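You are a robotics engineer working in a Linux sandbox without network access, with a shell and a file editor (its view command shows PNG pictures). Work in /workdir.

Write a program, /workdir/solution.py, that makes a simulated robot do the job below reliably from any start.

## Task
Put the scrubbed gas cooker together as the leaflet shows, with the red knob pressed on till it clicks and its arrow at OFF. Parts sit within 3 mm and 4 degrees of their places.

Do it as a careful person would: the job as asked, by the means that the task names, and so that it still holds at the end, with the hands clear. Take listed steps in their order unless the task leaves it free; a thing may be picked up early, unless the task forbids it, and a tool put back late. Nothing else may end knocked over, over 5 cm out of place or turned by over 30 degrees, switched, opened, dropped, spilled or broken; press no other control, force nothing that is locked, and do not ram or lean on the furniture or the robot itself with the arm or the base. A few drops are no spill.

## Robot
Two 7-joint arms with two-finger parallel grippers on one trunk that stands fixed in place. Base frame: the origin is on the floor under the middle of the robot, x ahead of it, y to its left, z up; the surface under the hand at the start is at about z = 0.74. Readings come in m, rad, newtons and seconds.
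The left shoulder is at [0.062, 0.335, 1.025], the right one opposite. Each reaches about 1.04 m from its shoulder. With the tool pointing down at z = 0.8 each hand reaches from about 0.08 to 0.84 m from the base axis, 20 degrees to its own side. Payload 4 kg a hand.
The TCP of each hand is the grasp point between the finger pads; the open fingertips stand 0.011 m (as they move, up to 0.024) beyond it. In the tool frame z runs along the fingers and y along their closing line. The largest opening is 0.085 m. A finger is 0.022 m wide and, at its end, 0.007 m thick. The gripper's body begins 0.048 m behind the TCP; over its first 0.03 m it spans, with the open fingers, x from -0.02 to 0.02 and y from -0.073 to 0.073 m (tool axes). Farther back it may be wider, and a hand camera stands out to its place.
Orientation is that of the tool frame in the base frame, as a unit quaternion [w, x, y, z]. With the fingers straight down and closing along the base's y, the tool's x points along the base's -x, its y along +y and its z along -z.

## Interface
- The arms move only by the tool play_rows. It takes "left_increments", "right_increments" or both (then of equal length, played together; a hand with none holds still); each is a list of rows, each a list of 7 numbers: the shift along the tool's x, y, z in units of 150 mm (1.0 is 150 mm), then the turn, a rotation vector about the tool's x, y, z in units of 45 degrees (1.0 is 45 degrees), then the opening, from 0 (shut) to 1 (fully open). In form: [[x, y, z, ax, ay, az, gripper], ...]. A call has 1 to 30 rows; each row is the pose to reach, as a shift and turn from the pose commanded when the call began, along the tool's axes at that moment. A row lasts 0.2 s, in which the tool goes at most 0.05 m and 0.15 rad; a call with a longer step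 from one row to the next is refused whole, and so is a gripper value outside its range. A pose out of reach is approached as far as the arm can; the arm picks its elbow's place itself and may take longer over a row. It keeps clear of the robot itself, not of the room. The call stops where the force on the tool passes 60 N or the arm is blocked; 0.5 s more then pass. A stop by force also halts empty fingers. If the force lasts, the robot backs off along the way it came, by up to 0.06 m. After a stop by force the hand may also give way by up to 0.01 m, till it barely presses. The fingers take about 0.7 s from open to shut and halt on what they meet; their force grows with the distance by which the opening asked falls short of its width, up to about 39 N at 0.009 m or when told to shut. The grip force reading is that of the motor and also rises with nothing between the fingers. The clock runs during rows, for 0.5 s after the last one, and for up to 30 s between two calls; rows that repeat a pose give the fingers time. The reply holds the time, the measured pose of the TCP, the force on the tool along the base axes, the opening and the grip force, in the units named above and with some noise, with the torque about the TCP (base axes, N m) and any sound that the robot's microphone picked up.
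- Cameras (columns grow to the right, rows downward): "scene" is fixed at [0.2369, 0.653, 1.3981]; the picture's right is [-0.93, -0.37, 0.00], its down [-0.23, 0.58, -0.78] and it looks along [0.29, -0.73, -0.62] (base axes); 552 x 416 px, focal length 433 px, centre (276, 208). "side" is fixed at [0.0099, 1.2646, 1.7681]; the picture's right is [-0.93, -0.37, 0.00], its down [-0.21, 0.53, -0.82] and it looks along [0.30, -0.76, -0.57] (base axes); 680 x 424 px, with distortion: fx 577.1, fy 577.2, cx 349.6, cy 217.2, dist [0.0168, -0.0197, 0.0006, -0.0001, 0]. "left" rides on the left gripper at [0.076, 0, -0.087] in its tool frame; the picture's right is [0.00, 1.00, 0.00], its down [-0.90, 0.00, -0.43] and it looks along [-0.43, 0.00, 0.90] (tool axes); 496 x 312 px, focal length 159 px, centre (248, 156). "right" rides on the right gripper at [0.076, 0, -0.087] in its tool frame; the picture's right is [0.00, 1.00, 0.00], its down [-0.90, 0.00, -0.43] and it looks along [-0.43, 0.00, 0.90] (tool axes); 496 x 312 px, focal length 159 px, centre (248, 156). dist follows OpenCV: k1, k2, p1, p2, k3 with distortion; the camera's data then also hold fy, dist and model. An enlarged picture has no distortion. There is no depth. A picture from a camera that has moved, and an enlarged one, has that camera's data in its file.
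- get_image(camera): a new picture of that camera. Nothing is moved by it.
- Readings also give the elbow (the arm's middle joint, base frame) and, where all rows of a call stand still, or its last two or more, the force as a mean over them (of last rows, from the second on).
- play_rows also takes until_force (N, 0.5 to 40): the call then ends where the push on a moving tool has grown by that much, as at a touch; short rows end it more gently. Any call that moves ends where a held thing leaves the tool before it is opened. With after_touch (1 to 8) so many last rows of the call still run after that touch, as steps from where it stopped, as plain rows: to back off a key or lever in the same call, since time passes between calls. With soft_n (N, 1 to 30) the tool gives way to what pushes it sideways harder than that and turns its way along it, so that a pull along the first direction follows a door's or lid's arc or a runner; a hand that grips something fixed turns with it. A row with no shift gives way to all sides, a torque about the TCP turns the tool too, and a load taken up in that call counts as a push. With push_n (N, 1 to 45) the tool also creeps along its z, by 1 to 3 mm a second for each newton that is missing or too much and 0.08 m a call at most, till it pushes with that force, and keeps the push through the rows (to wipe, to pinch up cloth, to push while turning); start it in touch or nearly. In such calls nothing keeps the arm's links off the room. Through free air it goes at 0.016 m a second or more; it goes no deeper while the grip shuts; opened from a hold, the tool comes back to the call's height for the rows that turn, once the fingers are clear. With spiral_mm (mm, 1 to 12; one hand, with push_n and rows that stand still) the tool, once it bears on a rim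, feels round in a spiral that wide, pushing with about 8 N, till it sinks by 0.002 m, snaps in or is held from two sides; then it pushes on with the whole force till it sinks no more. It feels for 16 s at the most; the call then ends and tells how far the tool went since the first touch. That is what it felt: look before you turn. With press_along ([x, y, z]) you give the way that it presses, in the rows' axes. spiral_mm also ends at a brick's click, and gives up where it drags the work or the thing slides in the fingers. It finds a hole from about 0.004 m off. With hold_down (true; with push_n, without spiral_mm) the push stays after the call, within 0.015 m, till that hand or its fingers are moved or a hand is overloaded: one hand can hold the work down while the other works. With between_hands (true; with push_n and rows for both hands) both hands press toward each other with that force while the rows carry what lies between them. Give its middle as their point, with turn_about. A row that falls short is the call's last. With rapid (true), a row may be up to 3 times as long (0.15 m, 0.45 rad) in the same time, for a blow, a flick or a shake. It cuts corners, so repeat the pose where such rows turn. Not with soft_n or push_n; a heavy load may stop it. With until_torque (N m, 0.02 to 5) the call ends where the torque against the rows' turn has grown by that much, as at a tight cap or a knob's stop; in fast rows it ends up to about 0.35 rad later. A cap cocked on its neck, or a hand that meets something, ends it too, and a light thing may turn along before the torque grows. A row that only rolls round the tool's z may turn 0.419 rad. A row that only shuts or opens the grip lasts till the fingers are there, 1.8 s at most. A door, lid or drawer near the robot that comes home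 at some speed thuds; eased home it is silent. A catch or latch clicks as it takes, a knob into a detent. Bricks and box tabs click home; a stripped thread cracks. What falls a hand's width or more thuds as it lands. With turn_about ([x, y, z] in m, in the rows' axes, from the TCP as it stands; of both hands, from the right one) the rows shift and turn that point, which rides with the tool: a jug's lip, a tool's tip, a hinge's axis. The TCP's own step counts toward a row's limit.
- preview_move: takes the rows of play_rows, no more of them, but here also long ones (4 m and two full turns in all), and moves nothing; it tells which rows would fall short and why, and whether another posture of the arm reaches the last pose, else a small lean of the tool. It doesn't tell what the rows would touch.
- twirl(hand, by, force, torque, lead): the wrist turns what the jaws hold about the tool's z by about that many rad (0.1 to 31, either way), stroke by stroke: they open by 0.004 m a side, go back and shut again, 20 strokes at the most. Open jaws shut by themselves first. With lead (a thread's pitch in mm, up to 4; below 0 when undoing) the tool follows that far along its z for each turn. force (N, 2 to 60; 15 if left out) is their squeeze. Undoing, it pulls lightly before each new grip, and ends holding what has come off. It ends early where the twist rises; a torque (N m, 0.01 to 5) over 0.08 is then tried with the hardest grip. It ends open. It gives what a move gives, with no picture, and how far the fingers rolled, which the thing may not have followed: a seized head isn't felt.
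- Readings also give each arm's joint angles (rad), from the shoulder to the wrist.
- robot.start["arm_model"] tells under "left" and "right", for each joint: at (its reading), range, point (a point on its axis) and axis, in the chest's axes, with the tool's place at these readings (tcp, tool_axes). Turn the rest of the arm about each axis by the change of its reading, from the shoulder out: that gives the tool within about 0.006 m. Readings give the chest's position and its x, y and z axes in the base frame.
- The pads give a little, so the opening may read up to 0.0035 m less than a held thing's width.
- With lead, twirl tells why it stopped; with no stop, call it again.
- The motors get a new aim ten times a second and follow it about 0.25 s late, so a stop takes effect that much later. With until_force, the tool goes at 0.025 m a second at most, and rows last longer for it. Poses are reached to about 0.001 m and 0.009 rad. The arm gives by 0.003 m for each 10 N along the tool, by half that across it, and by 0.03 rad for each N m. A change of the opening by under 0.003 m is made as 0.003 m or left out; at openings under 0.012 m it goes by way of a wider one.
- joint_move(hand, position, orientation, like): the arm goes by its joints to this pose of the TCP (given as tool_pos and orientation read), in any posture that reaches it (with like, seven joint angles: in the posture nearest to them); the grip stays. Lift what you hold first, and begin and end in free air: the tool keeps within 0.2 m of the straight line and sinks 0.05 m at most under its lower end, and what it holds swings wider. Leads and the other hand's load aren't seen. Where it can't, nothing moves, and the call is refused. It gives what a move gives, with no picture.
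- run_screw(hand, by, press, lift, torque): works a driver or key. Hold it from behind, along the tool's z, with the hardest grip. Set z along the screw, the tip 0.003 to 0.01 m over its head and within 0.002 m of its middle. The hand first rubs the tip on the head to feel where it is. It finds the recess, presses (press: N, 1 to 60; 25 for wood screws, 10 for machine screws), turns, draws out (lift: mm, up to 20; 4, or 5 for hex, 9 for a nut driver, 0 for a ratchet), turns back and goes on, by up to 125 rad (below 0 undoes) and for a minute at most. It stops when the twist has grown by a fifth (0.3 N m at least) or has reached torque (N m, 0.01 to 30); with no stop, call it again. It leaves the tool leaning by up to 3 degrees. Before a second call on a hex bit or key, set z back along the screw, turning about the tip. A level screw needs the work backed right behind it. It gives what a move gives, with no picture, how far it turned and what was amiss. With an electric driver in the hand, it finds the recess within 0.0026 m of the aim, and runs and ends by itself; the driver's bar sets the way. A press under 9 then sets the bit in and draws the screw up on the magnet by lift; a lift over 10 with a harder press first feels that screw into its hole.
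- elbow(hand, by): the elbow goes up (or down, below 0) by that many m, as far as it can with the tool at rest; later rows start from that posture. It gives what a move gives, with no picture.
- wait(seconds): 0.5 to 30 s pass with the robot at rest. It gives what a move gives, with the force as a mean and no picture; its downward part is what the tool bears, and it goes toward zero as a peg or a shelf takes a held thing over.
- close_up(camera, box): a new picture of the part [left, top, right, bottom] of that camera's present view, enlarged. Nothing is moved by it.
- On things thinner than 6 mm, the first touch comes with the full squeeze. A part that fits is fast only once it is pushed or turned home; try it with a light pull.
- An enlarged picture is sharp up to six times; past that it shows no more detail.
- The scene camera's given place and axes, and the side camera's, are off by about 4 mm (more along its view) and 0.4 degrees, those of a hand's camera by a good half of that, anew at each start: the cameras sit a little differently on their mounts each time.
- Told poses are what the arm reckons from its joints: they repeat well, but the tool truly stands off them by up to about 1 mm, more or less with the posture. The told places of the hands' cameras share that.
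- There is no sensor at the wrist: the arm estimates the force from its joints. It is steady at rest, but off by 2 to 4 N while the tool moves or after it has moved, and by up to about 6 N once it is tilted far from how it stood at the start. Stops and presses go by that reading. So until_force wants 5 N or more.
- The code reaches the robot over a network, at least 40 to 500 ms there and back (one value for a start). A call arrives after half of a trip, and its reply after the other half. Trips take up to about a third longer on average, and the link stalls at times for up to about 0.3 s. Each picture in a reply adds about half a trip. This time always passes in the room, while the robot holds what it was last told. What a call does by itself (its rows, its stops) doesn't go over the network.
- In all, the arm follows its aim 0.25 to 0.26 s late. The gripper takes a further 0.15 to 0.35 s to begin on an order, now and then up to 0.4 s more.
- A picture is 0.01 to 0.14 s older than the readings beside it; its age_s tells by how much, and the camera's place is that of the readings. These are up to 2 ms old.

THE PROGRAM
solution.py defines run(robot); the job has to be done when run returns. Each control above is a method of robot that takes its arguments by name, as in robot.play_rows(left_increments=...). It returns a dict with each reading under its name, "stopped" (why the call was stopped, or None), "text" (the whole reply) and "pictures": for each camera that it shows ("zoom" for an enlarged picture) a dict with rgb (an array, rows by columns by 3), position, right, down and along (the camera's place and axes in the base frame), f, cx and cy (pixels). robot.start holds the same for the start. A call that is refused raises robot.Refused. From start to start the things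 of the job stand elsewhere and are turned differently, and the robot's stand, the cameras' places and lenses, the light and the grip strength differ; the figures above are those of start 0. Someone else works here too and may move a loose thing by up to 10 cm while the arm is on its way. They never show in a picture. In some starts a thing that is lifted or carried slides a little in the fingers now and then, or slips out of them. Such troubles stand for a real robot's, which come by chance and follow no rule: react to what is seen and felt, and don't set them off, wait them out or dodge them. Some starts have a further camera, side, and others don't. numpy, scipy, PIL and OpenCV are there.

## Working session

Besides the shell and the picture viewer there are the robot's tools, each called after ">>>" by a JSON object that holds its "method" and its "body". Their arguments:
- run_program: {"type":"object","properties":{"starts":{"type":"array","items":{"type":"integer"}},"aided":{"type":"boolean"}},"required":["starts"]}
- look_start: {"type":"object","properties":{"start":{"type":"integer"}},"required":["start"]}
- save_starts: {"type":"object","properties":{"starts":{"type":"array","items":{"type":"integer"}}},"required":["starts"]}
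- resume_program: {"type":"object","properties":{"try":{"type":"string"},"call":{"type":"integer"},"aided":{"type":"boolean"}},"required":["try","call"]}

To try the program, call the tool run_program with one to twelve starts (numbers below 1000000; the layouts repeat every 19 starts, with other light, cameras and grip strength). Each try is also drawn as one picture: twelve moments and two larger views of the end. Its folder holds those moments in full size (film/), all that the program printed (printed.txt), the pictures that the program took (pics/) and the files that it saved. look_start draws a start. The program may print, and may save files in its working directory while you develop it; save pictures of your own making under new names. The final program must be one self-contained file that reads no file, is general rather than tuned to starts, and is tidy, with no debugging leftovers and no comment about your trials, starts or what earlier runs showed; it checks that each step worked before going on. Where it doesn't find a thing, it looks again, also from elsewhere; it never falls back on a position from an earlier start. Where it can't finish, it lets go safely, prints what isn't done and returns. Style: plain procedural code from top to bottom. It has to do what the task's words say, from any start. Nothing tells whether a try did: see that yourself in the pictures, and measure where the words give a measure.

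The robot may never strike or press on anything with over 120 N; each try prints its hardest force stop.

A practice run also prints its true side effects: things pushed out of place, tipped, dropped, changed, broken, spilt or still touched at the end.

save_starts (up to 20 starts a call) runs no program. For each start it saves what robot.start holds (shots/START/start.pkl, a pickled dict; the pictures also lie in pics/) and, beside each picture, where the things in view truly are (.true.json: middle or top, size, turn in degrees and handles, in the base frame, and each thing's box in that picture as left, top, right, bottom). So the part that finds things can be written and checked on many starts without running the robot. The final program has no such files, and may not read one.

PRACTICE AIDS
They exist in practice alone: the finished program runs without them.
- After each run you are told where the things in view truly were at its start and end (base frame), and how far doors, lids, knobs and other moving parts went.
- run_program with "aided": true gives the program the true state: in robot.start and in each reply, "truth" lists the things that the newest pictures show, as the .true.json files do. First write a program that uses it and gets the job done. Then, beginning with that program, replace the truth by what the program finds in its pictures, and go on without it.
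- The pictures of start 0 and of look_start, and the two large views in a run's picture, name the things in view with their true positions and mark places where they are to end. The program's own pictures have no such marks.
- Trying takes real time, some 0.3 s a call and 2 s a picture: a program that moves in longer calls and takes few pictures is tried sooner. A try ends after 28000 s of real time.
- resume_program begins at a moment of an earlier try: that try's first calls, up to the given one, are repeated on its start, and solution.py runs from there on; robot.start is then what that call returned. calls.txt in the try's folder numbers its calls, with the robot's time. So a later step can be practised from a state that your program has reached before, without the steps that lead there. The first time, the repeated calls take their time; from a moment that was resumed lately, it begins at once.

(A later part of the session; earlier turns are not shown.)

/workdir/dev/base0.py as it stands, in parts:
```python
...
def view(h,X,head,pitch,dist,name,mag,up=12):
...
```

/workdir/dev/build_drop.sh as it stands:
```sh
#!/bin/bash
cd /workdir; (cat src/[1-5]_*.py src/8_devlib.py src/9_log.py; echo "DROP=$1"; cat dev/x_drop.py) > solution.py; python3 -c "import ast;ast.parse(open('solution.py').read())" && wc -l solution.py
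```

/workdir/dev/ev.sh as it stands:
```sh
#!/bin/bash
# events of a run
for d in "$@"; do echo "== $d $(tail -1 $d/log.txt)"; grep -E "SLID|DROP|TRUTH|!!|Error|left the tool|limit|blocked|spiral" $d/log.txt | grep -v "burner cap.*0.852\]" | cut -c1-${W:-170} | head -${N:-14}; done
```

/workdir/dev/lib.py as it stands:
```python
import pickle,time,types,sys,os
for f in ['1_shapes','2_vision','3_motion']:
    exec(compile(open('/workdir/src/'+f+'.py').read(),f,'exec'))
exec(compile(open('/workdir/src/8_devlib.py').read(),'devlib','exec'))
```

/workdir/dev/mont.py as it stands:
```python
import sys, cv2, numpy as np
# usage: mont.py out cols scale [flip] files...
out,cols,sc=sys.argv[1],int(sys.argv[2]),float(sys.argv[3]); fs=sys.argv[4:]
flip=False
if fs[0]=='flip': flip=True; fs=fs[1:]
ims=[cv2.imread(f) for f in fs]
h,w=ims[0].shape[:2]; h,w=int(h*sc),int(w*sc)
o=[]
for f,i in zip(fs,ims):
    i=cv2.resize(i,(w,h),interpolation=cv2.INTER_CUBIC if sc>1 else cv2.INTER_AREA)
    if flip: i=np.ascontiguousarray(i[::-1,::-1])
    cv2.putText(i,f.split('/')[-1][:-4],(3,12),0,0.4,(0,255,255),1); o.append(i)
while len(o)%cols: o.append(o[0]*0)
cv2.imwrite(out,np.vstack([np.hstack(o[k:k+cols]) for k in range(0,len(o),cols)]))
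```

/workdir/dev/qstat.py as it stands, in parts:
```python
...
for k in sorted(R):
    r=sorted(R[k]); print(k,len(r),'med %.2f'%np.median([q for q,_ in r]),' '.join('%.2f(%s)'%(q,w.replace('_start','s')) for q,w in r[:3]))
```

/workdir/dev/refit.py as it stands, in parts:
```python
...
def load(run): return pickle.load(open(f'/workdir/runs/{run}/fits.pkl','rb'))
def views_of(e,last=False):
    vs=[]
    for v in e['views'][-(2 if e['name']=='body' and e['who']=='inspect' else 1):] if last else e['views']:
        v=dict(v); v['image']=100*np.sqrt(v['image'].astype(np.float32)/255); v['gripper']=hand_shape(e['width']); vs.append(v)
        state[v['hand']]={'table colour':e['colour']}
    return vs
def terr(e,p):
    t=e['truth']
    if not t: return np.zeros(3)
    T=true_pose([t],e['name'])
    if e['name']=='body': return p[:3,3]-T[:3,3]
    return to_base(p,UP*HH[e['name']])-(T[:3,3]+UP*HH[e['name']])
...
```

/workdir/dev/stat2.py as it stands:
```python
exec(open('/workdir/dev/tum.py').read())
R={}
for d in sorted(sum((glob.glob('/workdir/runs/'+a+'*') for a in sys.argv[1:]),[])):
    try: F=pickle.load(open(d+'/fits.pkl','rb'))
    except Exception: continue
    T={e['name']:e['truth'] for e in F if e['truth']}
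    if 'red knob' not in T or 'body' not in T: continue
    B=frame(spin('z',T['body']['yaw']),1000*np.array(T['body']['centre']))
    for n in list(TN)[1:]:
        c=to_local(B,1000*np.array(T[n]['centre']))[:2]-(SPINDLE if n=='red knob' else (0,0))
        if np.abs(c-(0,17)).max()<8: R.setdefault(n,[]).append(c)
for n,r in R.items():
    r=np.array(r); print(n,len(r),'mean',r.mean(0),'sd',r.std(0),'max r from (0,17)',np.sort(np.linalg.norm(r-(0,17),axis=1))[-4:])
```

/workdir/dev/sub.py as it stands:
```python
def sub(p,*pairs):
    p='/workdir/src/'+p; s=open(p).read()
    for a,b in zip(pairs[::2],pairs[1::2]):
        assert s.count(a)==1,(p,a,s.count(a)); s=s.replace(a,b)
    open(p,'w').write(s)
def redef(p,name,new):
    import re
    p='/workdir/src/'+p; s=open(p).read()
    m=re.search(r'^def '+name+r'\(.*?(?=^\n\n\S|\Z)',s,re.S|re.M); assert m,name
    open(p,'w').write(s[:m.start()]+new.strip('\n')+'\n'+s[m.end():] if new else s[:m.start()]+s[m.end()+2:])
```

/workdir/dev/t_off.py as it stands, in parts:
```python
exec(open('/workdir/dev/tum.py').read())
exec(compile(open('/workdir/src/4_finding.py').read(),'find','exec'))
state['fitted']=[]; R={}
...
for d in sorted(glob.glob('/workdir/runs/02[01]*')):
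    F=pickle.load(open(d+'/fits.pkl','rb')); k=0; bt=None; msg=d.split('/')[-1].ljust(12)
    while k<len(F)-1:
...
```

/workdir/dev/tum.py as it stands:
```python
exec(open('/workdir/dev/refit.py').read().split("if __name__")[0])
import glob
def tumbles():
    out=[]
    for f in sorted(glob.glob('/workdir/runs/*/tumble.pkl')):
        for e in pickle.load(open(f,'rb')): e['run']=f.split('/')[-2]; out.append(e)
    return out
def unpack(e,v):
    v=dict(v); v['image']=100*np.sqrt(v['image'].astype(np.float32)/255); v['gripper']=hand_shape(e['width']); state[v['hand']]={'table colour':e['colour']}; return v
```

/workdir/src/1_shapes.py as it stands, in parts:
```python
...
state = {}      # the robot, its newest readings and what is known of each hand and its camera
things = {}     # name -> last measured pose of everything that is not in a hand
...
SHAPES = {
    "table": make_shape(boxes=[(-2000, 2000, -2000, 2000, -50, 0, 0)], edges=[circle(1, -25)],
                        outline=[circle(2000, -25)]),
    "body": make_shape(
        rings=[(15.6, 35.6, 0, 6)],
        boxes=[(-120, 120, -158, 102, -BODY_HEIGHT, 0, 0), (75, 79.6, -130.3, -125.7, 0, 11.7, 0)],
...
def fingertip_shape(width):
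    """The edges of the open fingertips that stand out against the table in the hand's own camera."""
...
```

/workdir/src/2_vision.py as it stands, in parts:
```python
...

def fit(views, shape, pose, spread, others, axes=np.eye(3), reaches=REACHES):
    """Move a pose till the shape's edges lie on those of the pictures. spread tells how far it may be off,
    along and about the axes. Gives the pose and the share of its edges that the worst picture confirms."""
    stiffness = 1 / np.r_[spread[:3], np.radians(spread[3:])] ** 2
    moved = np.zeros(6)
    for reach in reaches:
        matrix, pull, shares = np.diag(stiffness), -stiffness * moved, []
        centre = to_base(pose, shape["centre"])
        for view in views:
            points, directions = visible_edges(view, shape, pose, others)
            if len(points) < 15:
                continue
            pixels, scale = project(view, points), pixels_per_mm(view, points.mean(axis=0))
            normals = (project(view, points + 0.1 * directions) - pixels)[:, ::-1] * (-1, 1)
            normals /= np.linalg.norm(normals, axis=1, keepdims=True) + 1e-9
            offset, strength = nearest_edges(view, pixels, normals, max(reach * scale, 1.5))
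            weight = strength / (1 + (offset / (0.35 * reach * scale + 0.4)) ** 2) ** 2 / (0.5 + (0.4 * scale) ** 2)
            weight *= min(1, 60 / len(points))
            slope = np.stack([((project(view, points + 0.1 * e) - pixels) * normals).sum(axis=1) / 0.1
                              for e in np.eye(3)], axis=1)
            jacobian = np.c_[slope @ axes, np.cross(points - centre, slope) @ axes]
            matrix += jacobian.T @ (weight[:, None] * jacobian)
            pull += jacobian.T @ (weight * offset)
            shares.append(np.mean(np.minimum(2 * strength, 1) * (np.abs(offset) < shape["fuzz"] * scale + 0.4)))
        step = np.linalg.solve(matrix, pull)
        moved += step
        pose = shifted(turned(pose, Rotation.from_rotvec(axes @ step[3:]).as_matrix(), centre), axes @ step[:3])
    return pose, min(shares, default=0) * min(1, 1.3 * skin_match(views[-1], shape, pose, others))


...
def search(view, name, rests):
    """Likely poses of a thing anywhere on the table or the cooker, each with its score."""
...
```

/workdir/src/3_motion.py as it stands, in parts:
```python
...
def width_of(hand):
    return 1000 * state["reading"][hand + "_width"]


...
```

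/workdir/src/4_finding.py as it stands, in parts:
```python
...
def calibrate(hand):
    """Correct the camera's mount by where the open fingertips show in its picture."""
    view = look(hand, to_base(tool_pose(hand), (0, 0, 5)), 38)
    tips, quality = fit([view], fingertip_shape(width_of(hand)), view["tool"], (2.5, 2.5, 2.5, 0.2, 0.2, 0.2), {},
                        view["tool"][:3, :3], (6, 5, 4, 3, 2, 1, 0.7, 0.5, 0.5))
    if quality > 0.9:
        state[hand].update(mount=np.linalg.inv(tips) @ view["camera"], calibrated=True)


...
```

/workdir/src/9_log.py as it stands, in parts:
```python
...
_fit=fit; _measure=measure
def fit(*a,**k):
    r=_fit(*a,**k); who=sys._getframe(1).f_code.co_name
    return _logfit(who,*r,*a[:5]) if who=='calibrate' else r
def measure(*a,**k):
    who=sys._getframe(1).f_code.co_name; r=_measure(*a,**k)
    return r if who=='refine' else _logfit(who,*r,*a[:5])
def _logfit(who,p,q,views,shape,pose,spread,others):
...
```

```bash
cd /workdir; grep -nE "tube" runs/022_start36/log.txt | cut -c1-200 | head -14; python3 dev/stat2.py 022; N=8 W=150 dev/ev.sh runs/022_start3[1278] runs/022_start40
```

```text
7:  26.2 #10 candidates ['mixing tube'] [(array([388., 421., 741.]), 0), (array([ 763., -462.,  741.]), 0), (array([ 670., -297.,  741.]), 0)]
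40: 140.4 #64 candidates ['mixing tube'] [(array([675., 341., 797.]), 180)]
41: 160.3   fit#14 NOT agreed left mixing tube q=0.00 [675.1 362.8 767.9] moved [0. 0. 0.] 0.0 tilt 90.0 err [-89.3 822.8  -4.1] yaw 0.0 ttilt 0
42: 176.5 #74 candidates ['mixing tube'] [(array([675., 337., 797.]), 180), (array([410., 546., 768.]), 90)]
43: 204.5   fit#15 inspect left mixing tube q=0.39 [422.3 576.6 767.2] moved [0. 0. 0.] 0.0 tilt 87.0 err [-343.2 1036.6   -4.8] yaw 0.0 ttilt 0
44: 204.5   fit#16 inspect left mixing tube q=0.45 [422.3 576.6 767.2] moved [0. 0. 0.] 0.0 tilt 87.0 err [-343.2 1036.6   -4.8] yaw 0.0 ttilt 0
45: 204.5 #80 locate ['mixing tube'] 
46: 204.5 #80 is_seated ['mixing tube'] (False, array([-268. ,  664.3,  -41.4]), 'tilt 87.0')
47: 204.5 #80 plan_grip ['mixing tube'] ('left', 'FOOT', 'twist -0 lean 5 pitch 90', 'clutter 0.00')
48: 217.7   fit#17 pick_up left mixing tube q=0.29 [428.2 579.1 767.3] moved [5.9 2.5 0.1] 2.4 tilt 87.0 err [-337.3 1039.1   -4.7] yaw -0.0 ttilt 0
49: 217.7 !! #82 pick_up the mixing tube is no longer where it was
54: 248.6   fit#20 inspect left mixing tube q=0.57 [389.9 586.9 770.5] moved [0. 0. 0.] 0.0 tilt 85.3 err [-375.6 1046.9   -1.5] yaw 0.0 ttilt 0
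55: 248.6   fit#21 inspect left mixing tube q=0.58 [389.9 586.9 770.5] moved [0. 0. 0.] 0.0 tilt 85.3 err [-375.6 1046.9   -1.5] yaw 0.0 ttilt 0
56: 248.6 #97 locate ['mixing tube'] 
drip dish 11 mean [ 0. 17.] sd [0.9 0.6] max r from (0,17) [1.4 1.5 1.6 1.6]
mixing tube 11 mean [-0.5 17. ] sd [0.5 0.5] max r from (0,17) [1.  1.1 1.2 1.3]
brass flame ring 11 mean [-0.6 17.2] sd [0.4 0.6] max r from (0,17) [1.  1.1 1.4 1.6]
burner cap 11 mean [-0.6 17.2] sd [0.6 0.6] max r from (0,17) [1.2 1.4 1.4 1.8]
pot stand 11 mean [-0.5 16.9] sd [1.  0.7] max r from (0,17) [1.2 1.3 1.3 3. ]
tea pan ring 11 mean [-0.5 17. ] sd [0.9 0.7] max r from (0,17) [1.1 1.3 1.5 2.8]
red knob 11 mean [-0.4 16.4] sd [0.7 0.6] max r from (0,17) [1.4 1.6 1.6 1.6]
== runs/022_start31  420.9 real 737 s cpu 76
 208.3    DROP [('burner cap', [0.5887, -0.205, 0.7911], {'name': 'burner cap', 'centre': [0.586, -0.216, 0.752], 'size': [0.04, 0.04, 0.017], 'yaw': 
 208.3    #126 play_rows {} STOP: stopped in row 4 (right hand): the held thing left the tool; the commanded pose is now the measured  [] [[0.9, 0.3, 
 210.0 !! #126 pick_up the burner cap slipped in the fingers
== runs/022_start32  437.4 real 749 s cpu 74
  65.7    #25 TRUTH MOVED drip dish [0.72, -0.325, 0.751] -> [0.74, -0.348, 0.751] yaw -90.0 -90.0 tilt 0
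  70.1 !! #26 pick_up the fingers met something beside the drip dish
 101.1    #46 TRUTH MOVED drip dish [0.74, -0.348, 0.751] -> [0.739, -0.351, 0.751] yaw -90.0 -92.0 tilt 0
== runs/022_start37  638.7 real 1067 s cpu 155
  22.2    #10 TRUTH MOVED small cooker body [0.648, -0.018, 0.782] -> [0.593, 0.002, 0.782] yaw -100.0 -99.0 tilt 0
  52.5    #11 TRUTH MOVED small cooker body [0.593, 0.002, 0.782] -> [0.577, 0.008, 0.782] yaw -99.0 -99.0 tilt 0
 264.2    #131 SLID burner cap [-11.8  52.4 102.6] tilt 170 z [0.743, 0.767] 0.006
 264.2    DROP [('burner cap', [0.5904, -0.2539, 0.8799], {'name': 'burner cap', 'centre': [0.577, -0.305, 0.755], 'size': [0.04, 0.04, 0.017], 'yaw':
 264.2    #131 play_rows {} STOP: stopped in row 7 (right hand): the held thing left the tool; the commanded pose is now the measured  [] [[-0.7, 0.1,
 267.3 !! #131 put_in_place the burner cap slipped in the fingers
 267.3    #132 SLID burner cap [ 3.8 -1.4  3.1] tilt 180 z [0.744, 0.761] 0.0
 396.2 !! #205 pick_up the pot stand does not sit in the fingers as it should
== runs/022_start38  548.6 real 989 s cpu 148
 362.8    #214 TRUTH MOVED tea pan ring [0.505, 0.279, 0.749] -> [0.504, 0.276, 0.749] yaw -78.0 -78.0 tilt 0
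 385.2    #229 TRUTH MOVED drip dish [0.597, -0.112, 0.819] -> [0.597, -0.109, 0.819] yaw -41.0 -40.0 tilt 0
 385.2    #229 SLID tea pan ring [-0.4 -0.9 -3.2] tilt 0 z [0.87, 0.88] 0.0039
== runs/022_start40  562.0 real 985 s cpu 136
 203.0    DROP [('brass flame ring', [0.3937, -0.2152, 0.7818], {'name': 'brass flame ring', 'centre': [0.393, -0.214, 0.749], 'size': [0.058, 0.058, 
 203.0    #92 play_rows {} STOP: stopped in row 4 (left hand): the held thing left the tool; the commanded pose is now the measured o [] [[-0.6, 1.6, 
 204.8 !! #92 pick_up the brass flame ring slipped in the fingers
 204.8    #93 SLID brass flame ring [ -1.  -21.9   2.7] tilt 0 z [0.74, 0.759] 0.0
 207.0    DROP []
 207.0    #94 play_rows {} STOP: stopped in row 3 (left hand): the held thing left the tool; the commanded pose is now the measured o [] [[-0.5, 1.6, 
 430.1    #221 SLID tea pan ring [-9.4  0.1 63.3] tilt 0 z [0.744, 0.754] 0.0
 430.1    DROP [('tea pan ring', [0.5735, 0.5204, 0.8327], {'name': 'tea pan ring', 'centre': [0.59, 0.511, 0.749], 'size': [0.09, 0.09, 0.01], 'yaw':
```

```bash
cd /workdir && python3 dev/mont.py dev/m.png 3 1 runs/022_start36/f0{14,15,16,20,21,17}.jpg; ls runs/022_start36/pics | head -12; sed -n '/pick_up \[.pot stand/,/is_seated \[.red knob/p' runs/022_start38/log.txt | grep -vE "settle|staging|locate" | cut -c1-190 | head -48
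```

```text
000_left.json
000_left.png
000_right.json
000_right.png
000_scene.json
000_scene.png
000_side.json
000_side.png
007_zoom.json
007_zoom.png
008_left.json
008_left.png
 293.7 #178 pick_up ['pot stand'] width 54.0 force 26.7
 305.0   fit#49 measure_load left pot stand q=0.80 [ 599.7 -110.3  871. ] moved [ 0.1 -0.3 -0.4] 0.1 tilt 0.1 err [-1.3 -2.3  5. ] yaw 0.4 ttilt 0
 305.0   fit#50 measure_guide left brass flame ring q=0.70 [ 595.9 -111.3  844. ] moved [-3.2 -2.4  1. ] 0.0 tilt 0.0 err [-1.1 -1.3  2. ] yaw -0.0 ttilt 0
 309.7   fit#51 measure_load left pot stand q=0.77 [ 595.5 -112.3  869.7] moved [0.5 0.1 0.5] 0.2 tilt 0.1 err [-0.5 -2.3  4.7] yaw 0.4 ttilt 0
 317.2    #189 play_rows {'until_force': 8} STOP: stopped in row 4 (left hand): the force on the tool changed by as much as was asked; the commanded p [] [[-0.2, -0.4, -1.7]]
 318.8 #189 lower_into_seat ['left'] (np.True_, 'height 4.3', 'off', array([ 0.4, -0.4]))
 322.1 #191 put_in_place ['left'] 
 330.7   fit#52 inspect left pot stand q=0.83 [ 596.4 -113.2  850.3] moved [0. 0. 0.] 0.0 tilt 0.0 err [-0.6 -3.2  4.3] yaw 0.3 ttilt 0
 330.7   fit#53 inspect left pot stand q=0.93 [ 596.4 -113.2  850.3] moved [0. 0. 0.] 0.0 tilt 0.0 err [-0.6 -3.2  4.3] yaw 0.3 ttilt 0
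 340.8   fit#54 inspect left brass flame ring q=0.84 [ 597.  -112.5  847.9] moved [0. 0. 0.] 0.0 tilt 0.0 err [ 0.  -2.5  5.9] yaw 0.0 ttilt 0
 340.8   fit#55 inspect left brass flame ring q=0.92 [ 597.  -112.5  847.9] moved [0. 0. 0.] 0.0 tilt 0.0 err [ 0.  -2.5  5.9] yaw 0.0 ttilt 0
 340.8 #202 is_seated ['pot stand'] (np.True_, array([-0.3,  0.5,  3.8]), 'tilt 0.0')
 340.8 #202 count_as_fitted ['pot stand'] [-0.3  0.5]
 354.6   fit#56 inspect left tea pan ring q=0.95 [506.6 276.1 753.9] moved [0. 0. 0.] 0.0 tilt 0.0 err [ 1.6 -2.9  5. ] yaw -0.4 ttilt 0
 354.6   fit#57 inspect left tea pan ring q=0.98 [506.6 276.1 753.9] moved [0. 0. 0.] 0.0 tilt 0.0 err [ 1.6 -2.9  5. ] yaw -0.4 ttilt 0
 354.6 #208 is_seated ['tea pan ring'] (False, array([ -89.9,  389.5, -121.5]), 'tilt 0.0')
 354.6 #208 plan_grip ['tea pan ring'] ('left', 'direct', 'twist -18 lean 10 pitch 10', 'clutter 0.00')
 358.3   fit#58 pick_up left tea pan ring q=0.96 [505.1 275.6 753.9] moved [-1.4 -0.5 -0.1] 0.0 tilt 0.0 err [ 0.1 -3.4  4.9] yaw -0.4 ttilt 0
 362.8    #214 TRUTH MOVED tea pan ring [0.505, 0.279, 0.749] -> [0.504, 0.276, 0.749] yaw -78.0 -78.0 tilt 0
 364.2   close: off [-0.2 -0.4  0. ] [1.1, -0.2, 0.0] -> [ 0.2 -0.   0.5] [0.8, -0.3, 0.2]
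 365.7   fit#59 measure_load left tea pan ring q=0.90 [504.2 272.9 771.9] moved [-0.7 -2.8 -0.3] 0.2 tilt 0.6 err [-0.8 -3.1  4.9] yaw -0.4 ttilt 0
 365.7 #216 pick_up ['tea pan ring'] width 3.9 force 23.0
 375.9   fit#60 measure_load left tea pan ring q=0.90 [ 595.8 -114.6  895.8] moved [-0.1 -0.4  0.2] 0.4 tilt 0.2 err [-0.2 -3.6  4.9] yaw 0.5 ttilt 0
 375.9   fit#61 measure_guide left pot stand q=0.61 [ 597.  -111.3  846.1] moved [ 0.6  1.8 -0.4] 0.0 tilt 0.0 err [-0.  -1.3  0.1] yaw 0.3 ttilt 0
 379.1   fit#62 measure_load left tea pan ring q=0.91 [ 597.7 -110.9  895. ] moved [0.7 0.6 0.2] 0.3 tilt 0.4 err [-0.3 -2.9  5.1] yaw 0.7 ttilt 1
 383.7    #228 play_rows {'until_force': 8} STOP: stopped in row 4 (left hand): the force on the tool changed by as much as was asked; the commanded p [] [[-0.7, -1.6, 1.0]]
 385.2    #229 TRUTH MOVED drip dish [0.597, -0.112, 0.819] -> [0.597, -0.109, 0.819] yaw -41.0 -40.0 tilt 0
 385.2    #229 SLID tea pan ring [-0.4 -0.9 -3.2] tilt 0 z [0.87, 0.88] 0.0039
 402.5 #229 lower_into_seat ['left'] (np.True_, 'height 2.0', 'off', array([-1.4, -1. ]))
 406.6 #231 put_in_place ['left'] 
 417.1   fit#63 inspect left tea pan ring q=0.89 [ 594.5 -112.   880.1] moved [0. 0. 0.] 0.0 tilt 0.0 err [-0.5 -3.   5.2] yaw -0.4 ttilt 0
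 417.1   fit#64 inspect left tea pan ring q=0.91 [ 594.5 -112.   880.1] moved [0. 0. 0.] 0.0 tilt 0.0 err [-0.5 -3.   5.2] yaw -0.4 ttilt 0
 424.7   fit#65 inspect left pot stand q=0.77 [ 595.9 -110.7  850.2] moved [0. 0. 0.] 0.0 tilt 0.0 err [-0.1 -2.7  4.2] yaw -0.1 ttilt 0
 424.7   fit#66 inspect left pot stand q=0.82 [ 595.9 -110.7  850.2] moved [0. 0. 0.] 0.0 tilt 0.0 err [-0.1 -2.7  4.2] yaw -0.1 ttilt 0
 424.7 #240 is_seated ['tea pan ring'] (np.False_, array([-1.6, -1. ,  4.7]), 'tilt 0.0')
 424.7 #240 plan_grip ['tea pan ring'] ('right', 'direct', 'twist -22 lean 0 pitch 0', 'clutter 0.00')
 440.8   fit#67 pick_up right tea pan ring q=0.59 [ 597.3 -110.5  879.9] moved [ 2.9  1.5 -0.2] 1.5 tilt 0.0 err [ 2.3 -1.5  5. ] yaw -1.9 ttilt 0
 448.6   close: off [-0.2 -0.2 -0.3] [0.1, 2.2, 0.9] -> [ 0.1  0.  -0.2] [-0.5, 2.4, 1.0]
 450.1   fit#68 measure_load right tea pan ring q=0.91 [ 597.1 -109.7  892.5] moved [ 0.1  0.7 -5. ] 0.5 tilt 0.5 err [ 2.1  0.3 -0.5] yaw 0.1 ttilt 0
 450.1 #251 pick_up ['tea pan ring'] width 3.9 force 22.2
 453.7   fit#69 measure_load right tea pan ring q=0.97 [ 595.7 -110.   894.5] moved [-0.4  0.3 -0.3] 0.0 tilt 0.2 err [ 1.7  0.  -0.5] yaw 0.1 ttilt 0
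 453.7   fit#70 measure_guide right pot stand q=0.84 [ 597.8 -108.3  845.6] moved [ 1.9  2.4 -0.9] 0.0 tilt 0.0 err [ 1.8 -0.3 -0.4] yaw -0.1 ttilt 0
 455.9   fit#71 measure_load right tea pan ring q=0.95 [ 597.6 -109.4  894.2] moved [-0.5 -0.6 -0.3] 0.0 tilt 0.3 err [ 1.6 -0.4 -0.7] yaw -0.3 ttilt 1
 462.9 #264 lower_into_seat ['right'] (np.True_, 'height -0.9', 'off', array([0.6, 0.2]))
 466.2 #266 put_in_place ['right'] 
 471.4   fit#72 inspect right tea pan ring q=0.93 [ 599.4 -107.6  875.1] moved [0. 0. 0.] 0.0 tilt 0.0 err [2.4 0.4 0.2] yaw -0.3 ttilt 0
 471.4   fit#73 inspect right tea pan ring q=0.86 [ 599.4 -107.6  875.1] moved [0. 0. 0.] 0.0 tilt 0.0 err [2.4 0.4 0.2] yaw -0.3 ttilt 0
 480.6   fit#74 inspect right pot stand q=0.92 [ 598.2 -107.7  845.8] moved [0. 0. 0.] 0.0 tilt 0.0 err [ 2.2  0.3 -0.2] yaw 0.0 ttilt 0
```

View /workdir/dev/m.png

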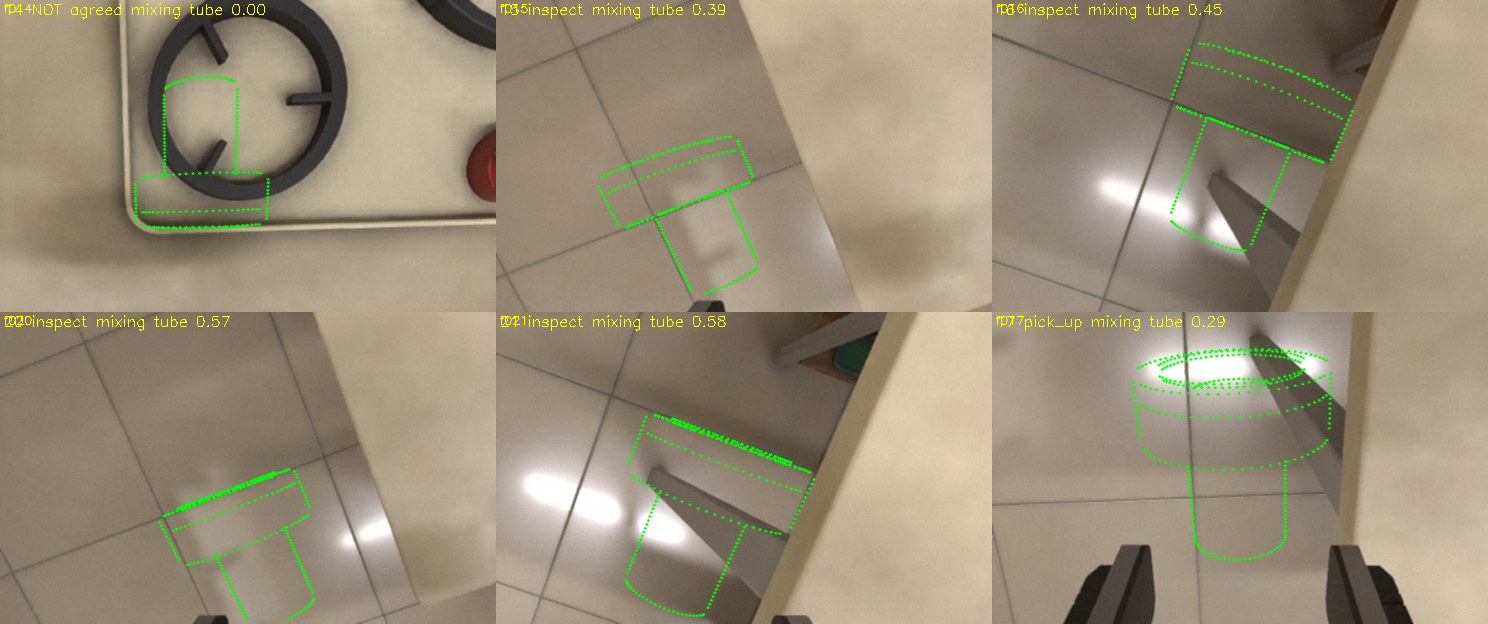

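```bash
cd /workdir && grep -h "calibrate" runs/022_start*/log.txt | cut -c1-130 | sed 's/ \+/ /g' | awk '{$1="";$2="";print}' | cut -c11-90; grep -c calibrate runs/022_start38/log.txt; grep calibrate runs/022_start38/log.txt; python3 dev/mont.py dev/m.png 2 1.5 runs/022_start38/f00{0,1}.jpg
```

```text
e left tips q=1.00 [ 497.7 258.6 1040.4] moved [ 0.2 -2.8 4.5] 0.2 tilt 164.9
e right tips q=1.00 [ 497.9 -262.9 1034.7] moved [-1.3 0.5 -1.7] 0.0 tilt 165.0
e left tips q=1.00 [ 497.9 259.1 1035.9] moved [-0.2 -2.4 -0.3] 0.0 tilt 164.9
e right tips q=1.00 [ 498.6 -260.7 1036.6] moved [0.1 1.3 0.5] 0.1 tilt 164.9
e left tips q=1.00 [ 496. 262.2 1038.8] moved [-4.4 0.1 1.7] 0.1 tilt 165.1
e right tips q=1.00 [ 499.7 -260.8 1042.2] moved [-0. 0.2 6.7] 0.1 tilt 164.8
e left tips q=1.00 [ 497.5 262.4 1035.1] moved [-2.4 1.6 -1.8] 0.0 tilt 164.9
e right tips q=1.00 [ 501.6 -261.1 1036.6] moved [ 1.2 -1.6 1.1] 0.1 tilt 165.0
e left tips q=1.00 [ 501.1 262. 1038.9] moved [0.7 0.8 2.4] 0.0 tilt 165.0
e right tips q=1.00 [ 495. -258.9 1036.3] moved [-4. 2.7 0.3] 0.1 tilt 165.1
e left tips q=1.00 [ 496.4 261.3 1038.5] moved [-2.3 2.3 2.3] 0.1 tilt 164.6
e right tips q=1.00 [ 501.2 -260.3 1037.5] moved [0.2 0.8 0.2] 0.2 tilt 165.0
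e left tips q=1.00 [ 498. 263.8 1036.5] moved [-2.5 0.9 0.3] 0.1 tilt 164.8
e right tips q=1.00 [ 497.3 -264.4 1037.6] moved [ 0.2 -2.1 0.5] 0.1 tilt 164.9
e left tips q=1.00 [ 501.8 262.5 1036.4] moved [0.8 0.5 0.4] 0.1 tilt 164.8
e right tips q=1.00 [ 499.6 -260.6 1033.8] moved [ 0.2 -1.7 -2.3] 0.1 tilt 165.2
e left tips q=0.55 [ 496.5 257.6 1036. ] moved [-1.3 -0.6 0.2] 0.0 tilt 164.8
e right tips q=0.46 [ 501.9 -262.1 1036.5] moved [-0.4 -1.6 -0.2] 0.0 tilt 164.9
e left tips q=0.55 [ 497.3 259.5 1037.5] moved [-1.3 -0.5 0.2] 0.0 tilt 164.7
e right tips q=0.45 [ 502.4 -262.2 1037.3] moved [-0.3 -1.5 -0.6] 0.0 tilt 165.0
e right tips q=1.00 [ 380.1 -382. 1039.6] moved [-2.8 -2.5 1.3] 0.0 tilt 164.9
e left tips q=1.00 [ 500. 259.9 1037.4] moved [-2.7 -1. 0.7] 0.0 tilt 165.2
e right tips q=1.00 [ 500.7 -258.7 1033.3] moved [ 2.1 1.5 -2.8] 0.1 tilt 164.9
e left tips q=1.00 [ 500.4 263.1 1038.1] moved [-0.4 0.9 1.2] 0.1 tilt 165.1
e right tips q=1.00 [ 500.5 -260.2 1035.9] moved [ 2. -0. 0.5] 0.1 tilt 164.9
e left tips q=1.00 [ 497.9 261.4 1036.7] moved [-0.6 -2.1 -1.1] 0.1 tilt 165.2
e right tips q=1.00 [ 498.3 -260.9 1041.9] moved [-1. 0.9 5.7] 0.0 tilt 165.1
5
  15.5   fit#0 calibrate left tips q=0.55 [ 496.5  257.6 1036. ] moved [-1.3 -0.6  0.2] 0.0 tilt 164.8 
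  19.4   fit#1 calibrate right tips q=0.46 [ 501.9 -262.1 1036.5] moved [-0.4 -1.6 -0.2] 0.0 tilt 164.9 
 150.8   fit#22 calibrate left tips q=0.55 [ 497.3  259.5 1037.5] moved [-1.3 -0.5  0.2] 0.0 tilt 164.7 
 158.7   fit#23 calibrate right tips q=0.45 [ 502.4 -262.2 1037.3] moved [-0.3 -1.5 -0.6] 0.0 tilt 165.0 
 164.2   fit#24 calibrate right tips q=1.00 [ 380.1 -382.  1039.6] moved [-2.8 -2.5  1.3] 0.0 tilt 164.9 
```

View /workdir/dev/m.png

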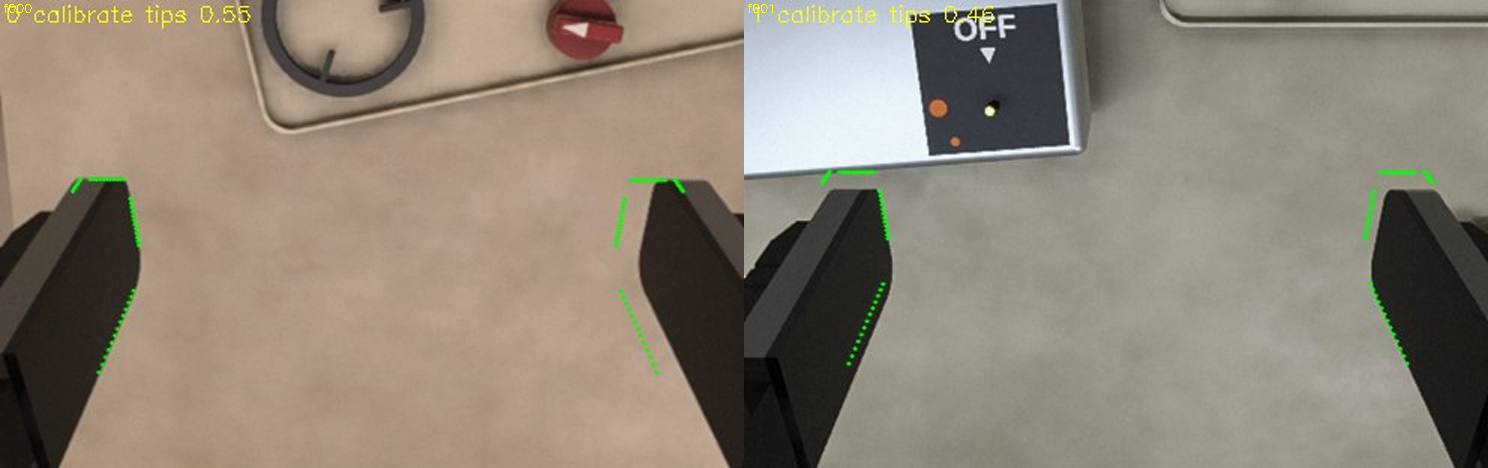

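```bash
cd /workdir && python3 - <<'EOF'
exec(open('/workdir/dev/sub.py').read())
sub('4_finding.py','''    tips, quality = fit([view], fingertip_shape(width_of(hand)), view["tool"], (2.5, 2.5, 2.5, 0.2, 0.2, 0.2), {},
                        view["tool"][:3, :3], (6, 5, 4, 3, 2, 1, 0.7, 0.5, 0.5))
''','''    tips, quality = measure([view], fingertip_shape(width_of(hand)), view["tool"], (3, 3, 3, 0.2, 0.2, 0.2), {},
                            view["tool"][:3, :3], tries=150)
''')
sub('9_log.py',"""def fit(*a,**k):
    r=_fit(*a,**k); who=sys._getframe(1).f_code.co_name
    return _logfit(who,*r,*a[:5]) if who=='calibrate' else r
""","")
EOF
cat > dev/t_cal.py <<'EOF'
exec(open('/workdir/dev/tum.py').read())
D=[]
for d in sorted(glob.glob('/workdir/runs/02[0-9]*')):
    for k,e in enumerate(pickle.load(open(d+'/fits.pkl','rb'))):
        if e['who']!='calibrate': continue
        vs=views_of(e); t=time.time(); sh=fingertip_shape(e['width']); R=vs[0]['tool'][:3,:3]
        p,q=measure(vs,sh,e['pose'],(3,3,3,.2,.2,.2),{},R,tries=150)
        dd=(p[:3,3]-e['out'][:3,3])@R; D.append(np.r_[(p[:3,3]-e['pose'][:3,3])@R,q])
        if np.abs(dd).max()>.35 or q<.97: print(d[-11:],k,'q %.2f -> %.2f'%(e['q'],q),dd,(p[:3,3]-e['pose'][:3,3])@R,'%.1fs'%(time.time()-t))
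D=np.array(D); print(len(D),D.mean(0),D.std(0),np.abs(D).max(0))
EOF
python3 dev/t_cal.py
cat > dev/t_q.py <<'EOF'
exec(open('/workdir/dev/tum.py').read())
exec(compile(open('/workdir/src/4_finding.py').read(),'find','exec'))
state['fitted']=[]; R={}
def q_of(e):
    things.clear(); things.update(e['others'])
    return max(measure(views_of(e),SHAPES[e['name']],e['out'],(2.5,2.5,2.5,t,t,2.5),e['others'],tries=3)[1] for t in ((.01,) if abs(e['out'][2,2])>.9999 else (.01,3)))
for d in sorted(glob.glob('/workdir/runs/01[6-9]*')+glob.glob('/workdir/runs/02*')):
    try: F=pickle.load(open(d+'/fits.pkl','rb'))
    except Exception: continue
    for k,(e,f) in enumerate(zip(F,F[1:])):
        if e['who']==f['who']=='inspect' and e['name']==f['name'] and np.allclose(e['out'],f['out']) and e['truth'] and e['name']!='body' and len(e['views'])==1:
            err=np.linalg.norm(terr(e,e['out'])); odd=e['truth']['tilt']>5
            if err>12 or odd or min(e['q'],f['q'])<.8:
                R.setdefault((e['name'],'FALSE' if err>12 else 'tumbled' if odd else 'true'),[]).append((min(q_of(e),q_of(f)),d[-12:].split('/')[-1].replace('_start','s')+':%d'%k))
for k in sorted(R):
    r=sorted(R[k],reverse=k[1]=='FALSE'); print(k,len(r),' '.join('%.2f(%s)'%x for x in r[:4]))
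EOF
python3 dev/t_q.py
```

```text
022_start38 0 q 0.55 -> 1.00 [ 3.7  2.1 -5.2] [ 2.6  2.7 -5.7] 0.0s
022_start38 1 q 0.46 -> 1.00 [-1.8  1.  -2.4] [-2.2  2.6 -2.3] 0.1s
022_start38 22 q 0.55 -> 1.00 [ 3.8  2.1 -5.2] [ 2.6  2.6 -5.8] 0.0s
022_start38 23 q 0.45 -> 1.00 [-1.9  1.1 -2.5] [-2.3  2.6 -2.1] 0.1s
67 [-0.4 -0.  -0.5  1. ] [1.7 1.4 2.3 0. ] [3.8 3.  6.5 1. ]
('brass flame ring', 'true') 5 0.76(020s9:29) 0.79(017s9:53) 0.79(021s25:40) 0.80(021s22:22)
('brass flame ring', 'tumbled') 4 0.85(019s1:36) 0.85(019s4:36) 0.86(019s12:34) 0.91(019s5:36)
('burner cap', 'FALSE') 1 0.47(019s4:78)
('burner cap', 'true') 1 1.00(020s18:38)
('burner cap', 'tumbled') 9 0.33(019s4:62) 0.33(019s4:66) 0.37(019s4:70) 0.44(019s4:74)
('drip dish', 'true') 43 0.75(020s9:11) 0.77(020s17:12) 0.78(021s22:11) 0.78(017s9:11)
('mixing tube', 'FALSE') 10 0.63(022s36:61) 0.62(022s36:66) 0.58(022s36:43) 0.57(022s36:20)
('mixing tube', 'true') 3 0.77(017s4:26) 0.78(019s1:28) 0.80(020s9:20)
('mixing tube', 'tumbled') 5 0.63(019s1:19) 0.63(017s9:31) 0.65(019s12:19) 0.74(019s5:21)
('pot stand', 'true') 4 0.76(021s25:94) 0.77(022s38:65) 0.77(022s35:42) 0.79(021s22:40)
('pot stand', 'tumbled') 1 0.84(021s25:74)
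('red knob', 'tumbled') 1 0.77(019s12:88)
('tea pan ring', 'tumbled') 1 0.99(020s9:65)
```

```bash
cd /workdir && python3 - <<'EOF'
exec(open('/workdir/dev/sub.py').read())
sub('2_vision.py','''            shares.append(np.mean(np.minimum(2 * strength, 1) * (np.abs(offset) < shape["fuzz"] * scale + 0.4)))
''','''            confirmed = np.minimum(2 * strength, 1) * (np.abs(offset) < shape["fuzz"] * scale + 0.4)
            shares.append(np.average(confirmed, weights=1 / crowding(pixels, normals, scale)))
''','''def fit(views, shape,''','''def crowding(pixels, normals, scale):
    """For each edge point, how many lie on the same short piece of line in the picture."""
    apart = (pixels[:, None] - pixels) / scale
    return ((np.abs((apart * normals).sum(axis=2)) < 1) & ((apart ** 2).sum(axis=2) < 9)).sum(axis=1)


def fit(views, shape,''')
EOF
python3 dev/t_q.py; python3 dev/mont.py dev/m.png 3 1 runs/019_start1/f0{19,20}.jpg runs/017_start9/f0{31,32}.jpg runs/019_start12/f0{19,20}.jpg
```

```text
('brass flame ring', 'true') 5 0.76(020s9:29) 0.79(017s9:53) 0.79(021s25:40) 0.80(021s22:22)
('brass flame ring', 'tumbled') 4 0.85(019s1:36) 0.86(019s4:36) 0.86(019s12:34) 0.91(019s5:36)
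('burner cap', 'FALSE') 1 0.47(019s4:78)
('burner cap', 'true') 1 1.00(020s18:38)
('burner cap', 'tumbled') 9 0.29(019s4:66) 0.32(019s4:62) 0.34(019s4:70) 0.46(019s4:74)
('drip dish', 'true') 43 0.75(020s9:11) 0.78(021s22:11) 0.78(020s17:12) 0.78(017s9:11)
('mixing tube', 'FALSE') 10 0.62(022s36:61) 0.57(022s36:66) 0.50(022s36:71) 0.40(022s36:56)
('mixing tube', 'true') 3 0.80(017s4:26) 0.82(020s9:20) 0.82(019s1:28)
('mixing tube', 'tumbled') 5 0.64(019s1:19) 0.67(017s9:31) 0.70(019s12:19) 0.74(019s5:21)
('pot stand', 'true') 4 0.77(021s25:94) 0.77(022s35:42) 0.77(022s38:65) 0.79(021s22:40)
('pot stand', 'tumbled') 1 0.83(021s25:74)
('red knob', 'tumbled') 1 0.72(019s12:88)
('tea pan ring', 'tumbled') 1 1.00(020s9:65)
```

View /workdir/dev/m.png

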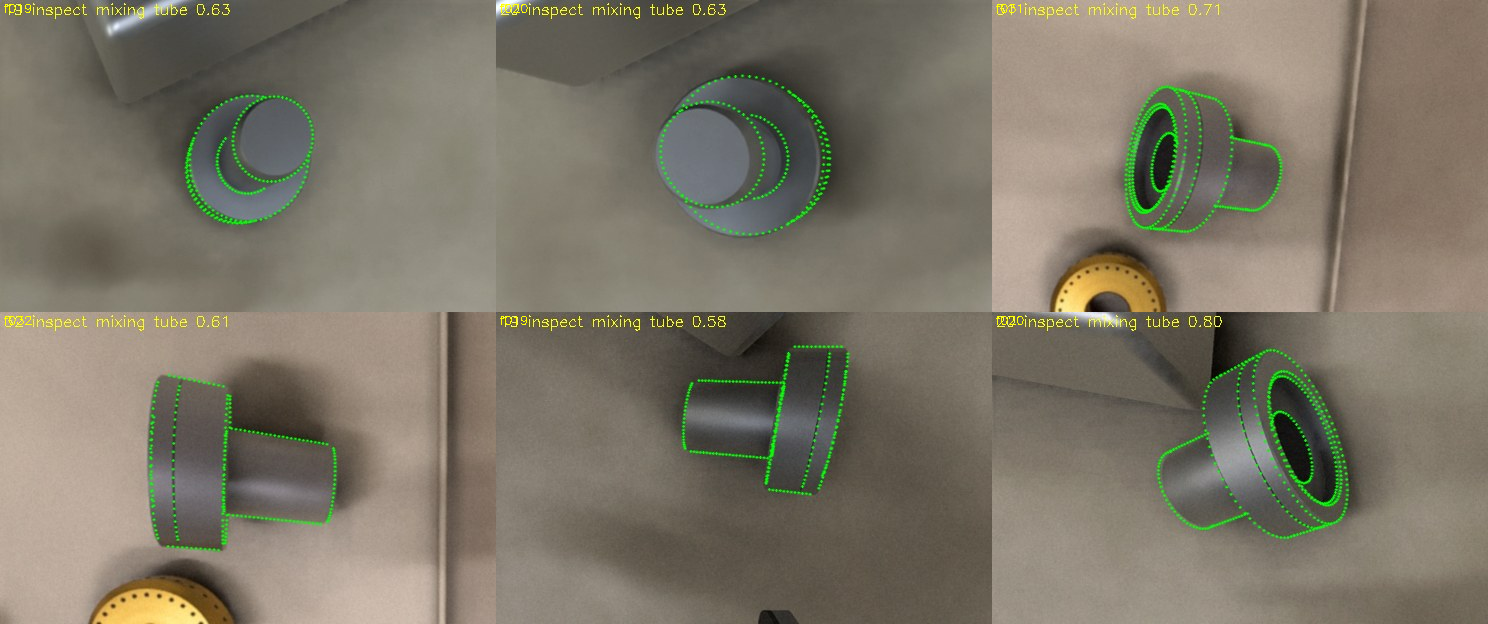

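```bash
cd /workdir && python3 dev/mont.py dev/m.png 3 0.8 runs/022_start36/f0{61,66,71,62,67,72}.jpg; grep -E "fit#(61|66|71) " runs/022_start36/log.txt | cut -c1-140; grep -c candidates runs/022_start36/log.txt
```

```text
 899.5   fit#61 inspect right mixing tube q=0.60 [ 596.9 -411.   766.6] moved [0. 0. 0.] 0.0 tilt 177.5 err [-168.1   48.9   -4.9] yaw -0.0 
 937.7   fit#66 inspect right mixing tube q=0.56 [ 596.5 -411.2  766.7] moved [0. 0. 0.] 0.0 tilt 175.9 err [-168.6   48.8   -4.7] yaw 0.0 t
 977.8   fit#71 inspect right mixing tube q=0.61 [ 597.5 -410.5  766.2] moved [0. 0. 0.] 0.0 tilt 179.7 err [-167.5   49.5   -5.3] yaw -0.0 
19
```

View /workdir/dev/m.png

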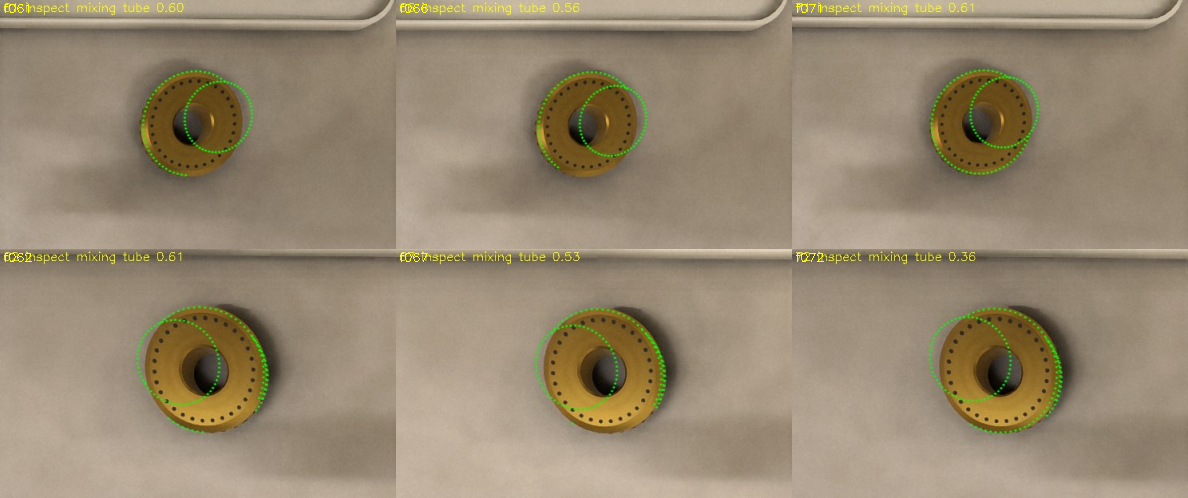

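```bash
cd /workdir && cat dev/t_search.py | head -30; ls runs/022_start36/pics | sed -n 9,20p | tr '\n' ' '; python3 dev/mont.py dev/m.png 2 1.4 runs/022_start36/pics/008_left.png $(ls runs/022_start36/pics/*_right.png | sed -n 2p); grep -h "candidates" runs/02[012]*/log.txt | head -0; python3 - <<'EOF'
import re,glob,pickle,numpy as np
TN={'drip dish','mixing tube','brass flame ring','burner cap','pot stand','tea pan ring','red knob'}
for f in sorted(glob.glob('/workdir/runs/02[012]*/log.txt')):
    L=open(f).read().splitlines()
    for n in TN:
        c=[l for l in L if "candidates ['%s']"%n in l][0]
        m=re.findall(r'array\(\[(.*?)\]\)',c); P=[np.array(eval(x)) for x in m]
        i=[l for l in L if ' inspect ' in l and n in l]
        if not i: continue
        T=np.array([float(x) for x in re.search(r'q=[\d.]+ \[(.*?)\]',i[0])[1].split()])
        if not P or np.linalg.norm((P[0]-T)[:2])>15: print(f.split('/')[-2],n,[p[:2] for p in P],T)
EOF
```

```text
exec(open('/workdir/dev/lib.py').read())
np.set_printoptions(precision=2,suppress=True,linewidth=200)
ims=[]
for s in [3,6,11,16,17]:
    st,out=pickle.load(open(f'/workdir/runs/008_start{s}/survey.pkl','rb'))
    state.update(robot=types.SimpleNamespace(start=st),reading=st); things.clear(); things['table']=frame(position=(0,0,740))
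    for h in HANDS: get_ready(h)
    views=[];truth=[]
    for h,pic,tr,rd in out[1::2]:
        state['reading']=rd
        v=make_view(h,pic); sh=fingertip_shape(width_of(h))
        F,q=fit([v],sh,v['tool'],(2.5,2.5,2.5,.2,.2,.2),{},axes=v['tool'][:3,:3],reaches=(5,4,3,2,1,.7,.5,.5))
        D=np.linalg.inv(v['tool'])@F
        print(s,h,D[:3,3],Rotation.from_matrix(D[:3,:3]).as_rotvec(degrees=True),round(q,2))
        state[h]['mount']=np.linalg.inv(F)@v['camera']
        ims.append(overlay(v,[(sh,F)],1))
    for h,pic,tr,rd in out[0::2]:
        state['reading']=rd
        v=make_view(h,pic); views.append(v); truth+=tr
        pts=level_grid(150,10)+(520,SIDE[h]*300,740)
        state[h]['table colour']=np.median(sample(v['image'],project(v,pts)),axis=0)
    for n in TN:
        t=time.time(); r=search(views,n); T=true_pose(truth,n)
        if n=='body': things[n]=r[0][1]
        print('  ',n,'%.1fs'%(time.time()-t),[round(float(a),2) for a,_ in r[:3]],r[0][1][:3,3]-T[:3,3],round(wrap(yaw_of(r[0][1])-yaw_of(T),SHAPES[n]['period'] or 1e-9),1))
sheet(ims,3,'/workdir/dev/m.png')
007_zoom.json 007_zoom.png 008_left.json 008_left.png 012_zoom.json 012_zoom.png 013_right.json 013_right.png 016_zoom.json 016_zoom.png 017_zoom.json 017_zoom.png 020_start0 brass flame ring [] [ 353.9 -468.9  749.2]
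020_start0 tea pan ring [array([506., 278.])] [543.  218.7 748.3]
021_start19 brass flame ring [] [ 356.1 -469.7  749.9]
021_start26 burner cap [array([ 641., -254.])] [ 643.6 -342.2  751.8]
022_start36 mixing tube [array([388., 421.]), array([ 763., -462.]), array([ 670., -297.])] [422.3 576.6 767.2]
022_start38 brass flame ring [] [ 356.  -468.5  750.3]
```

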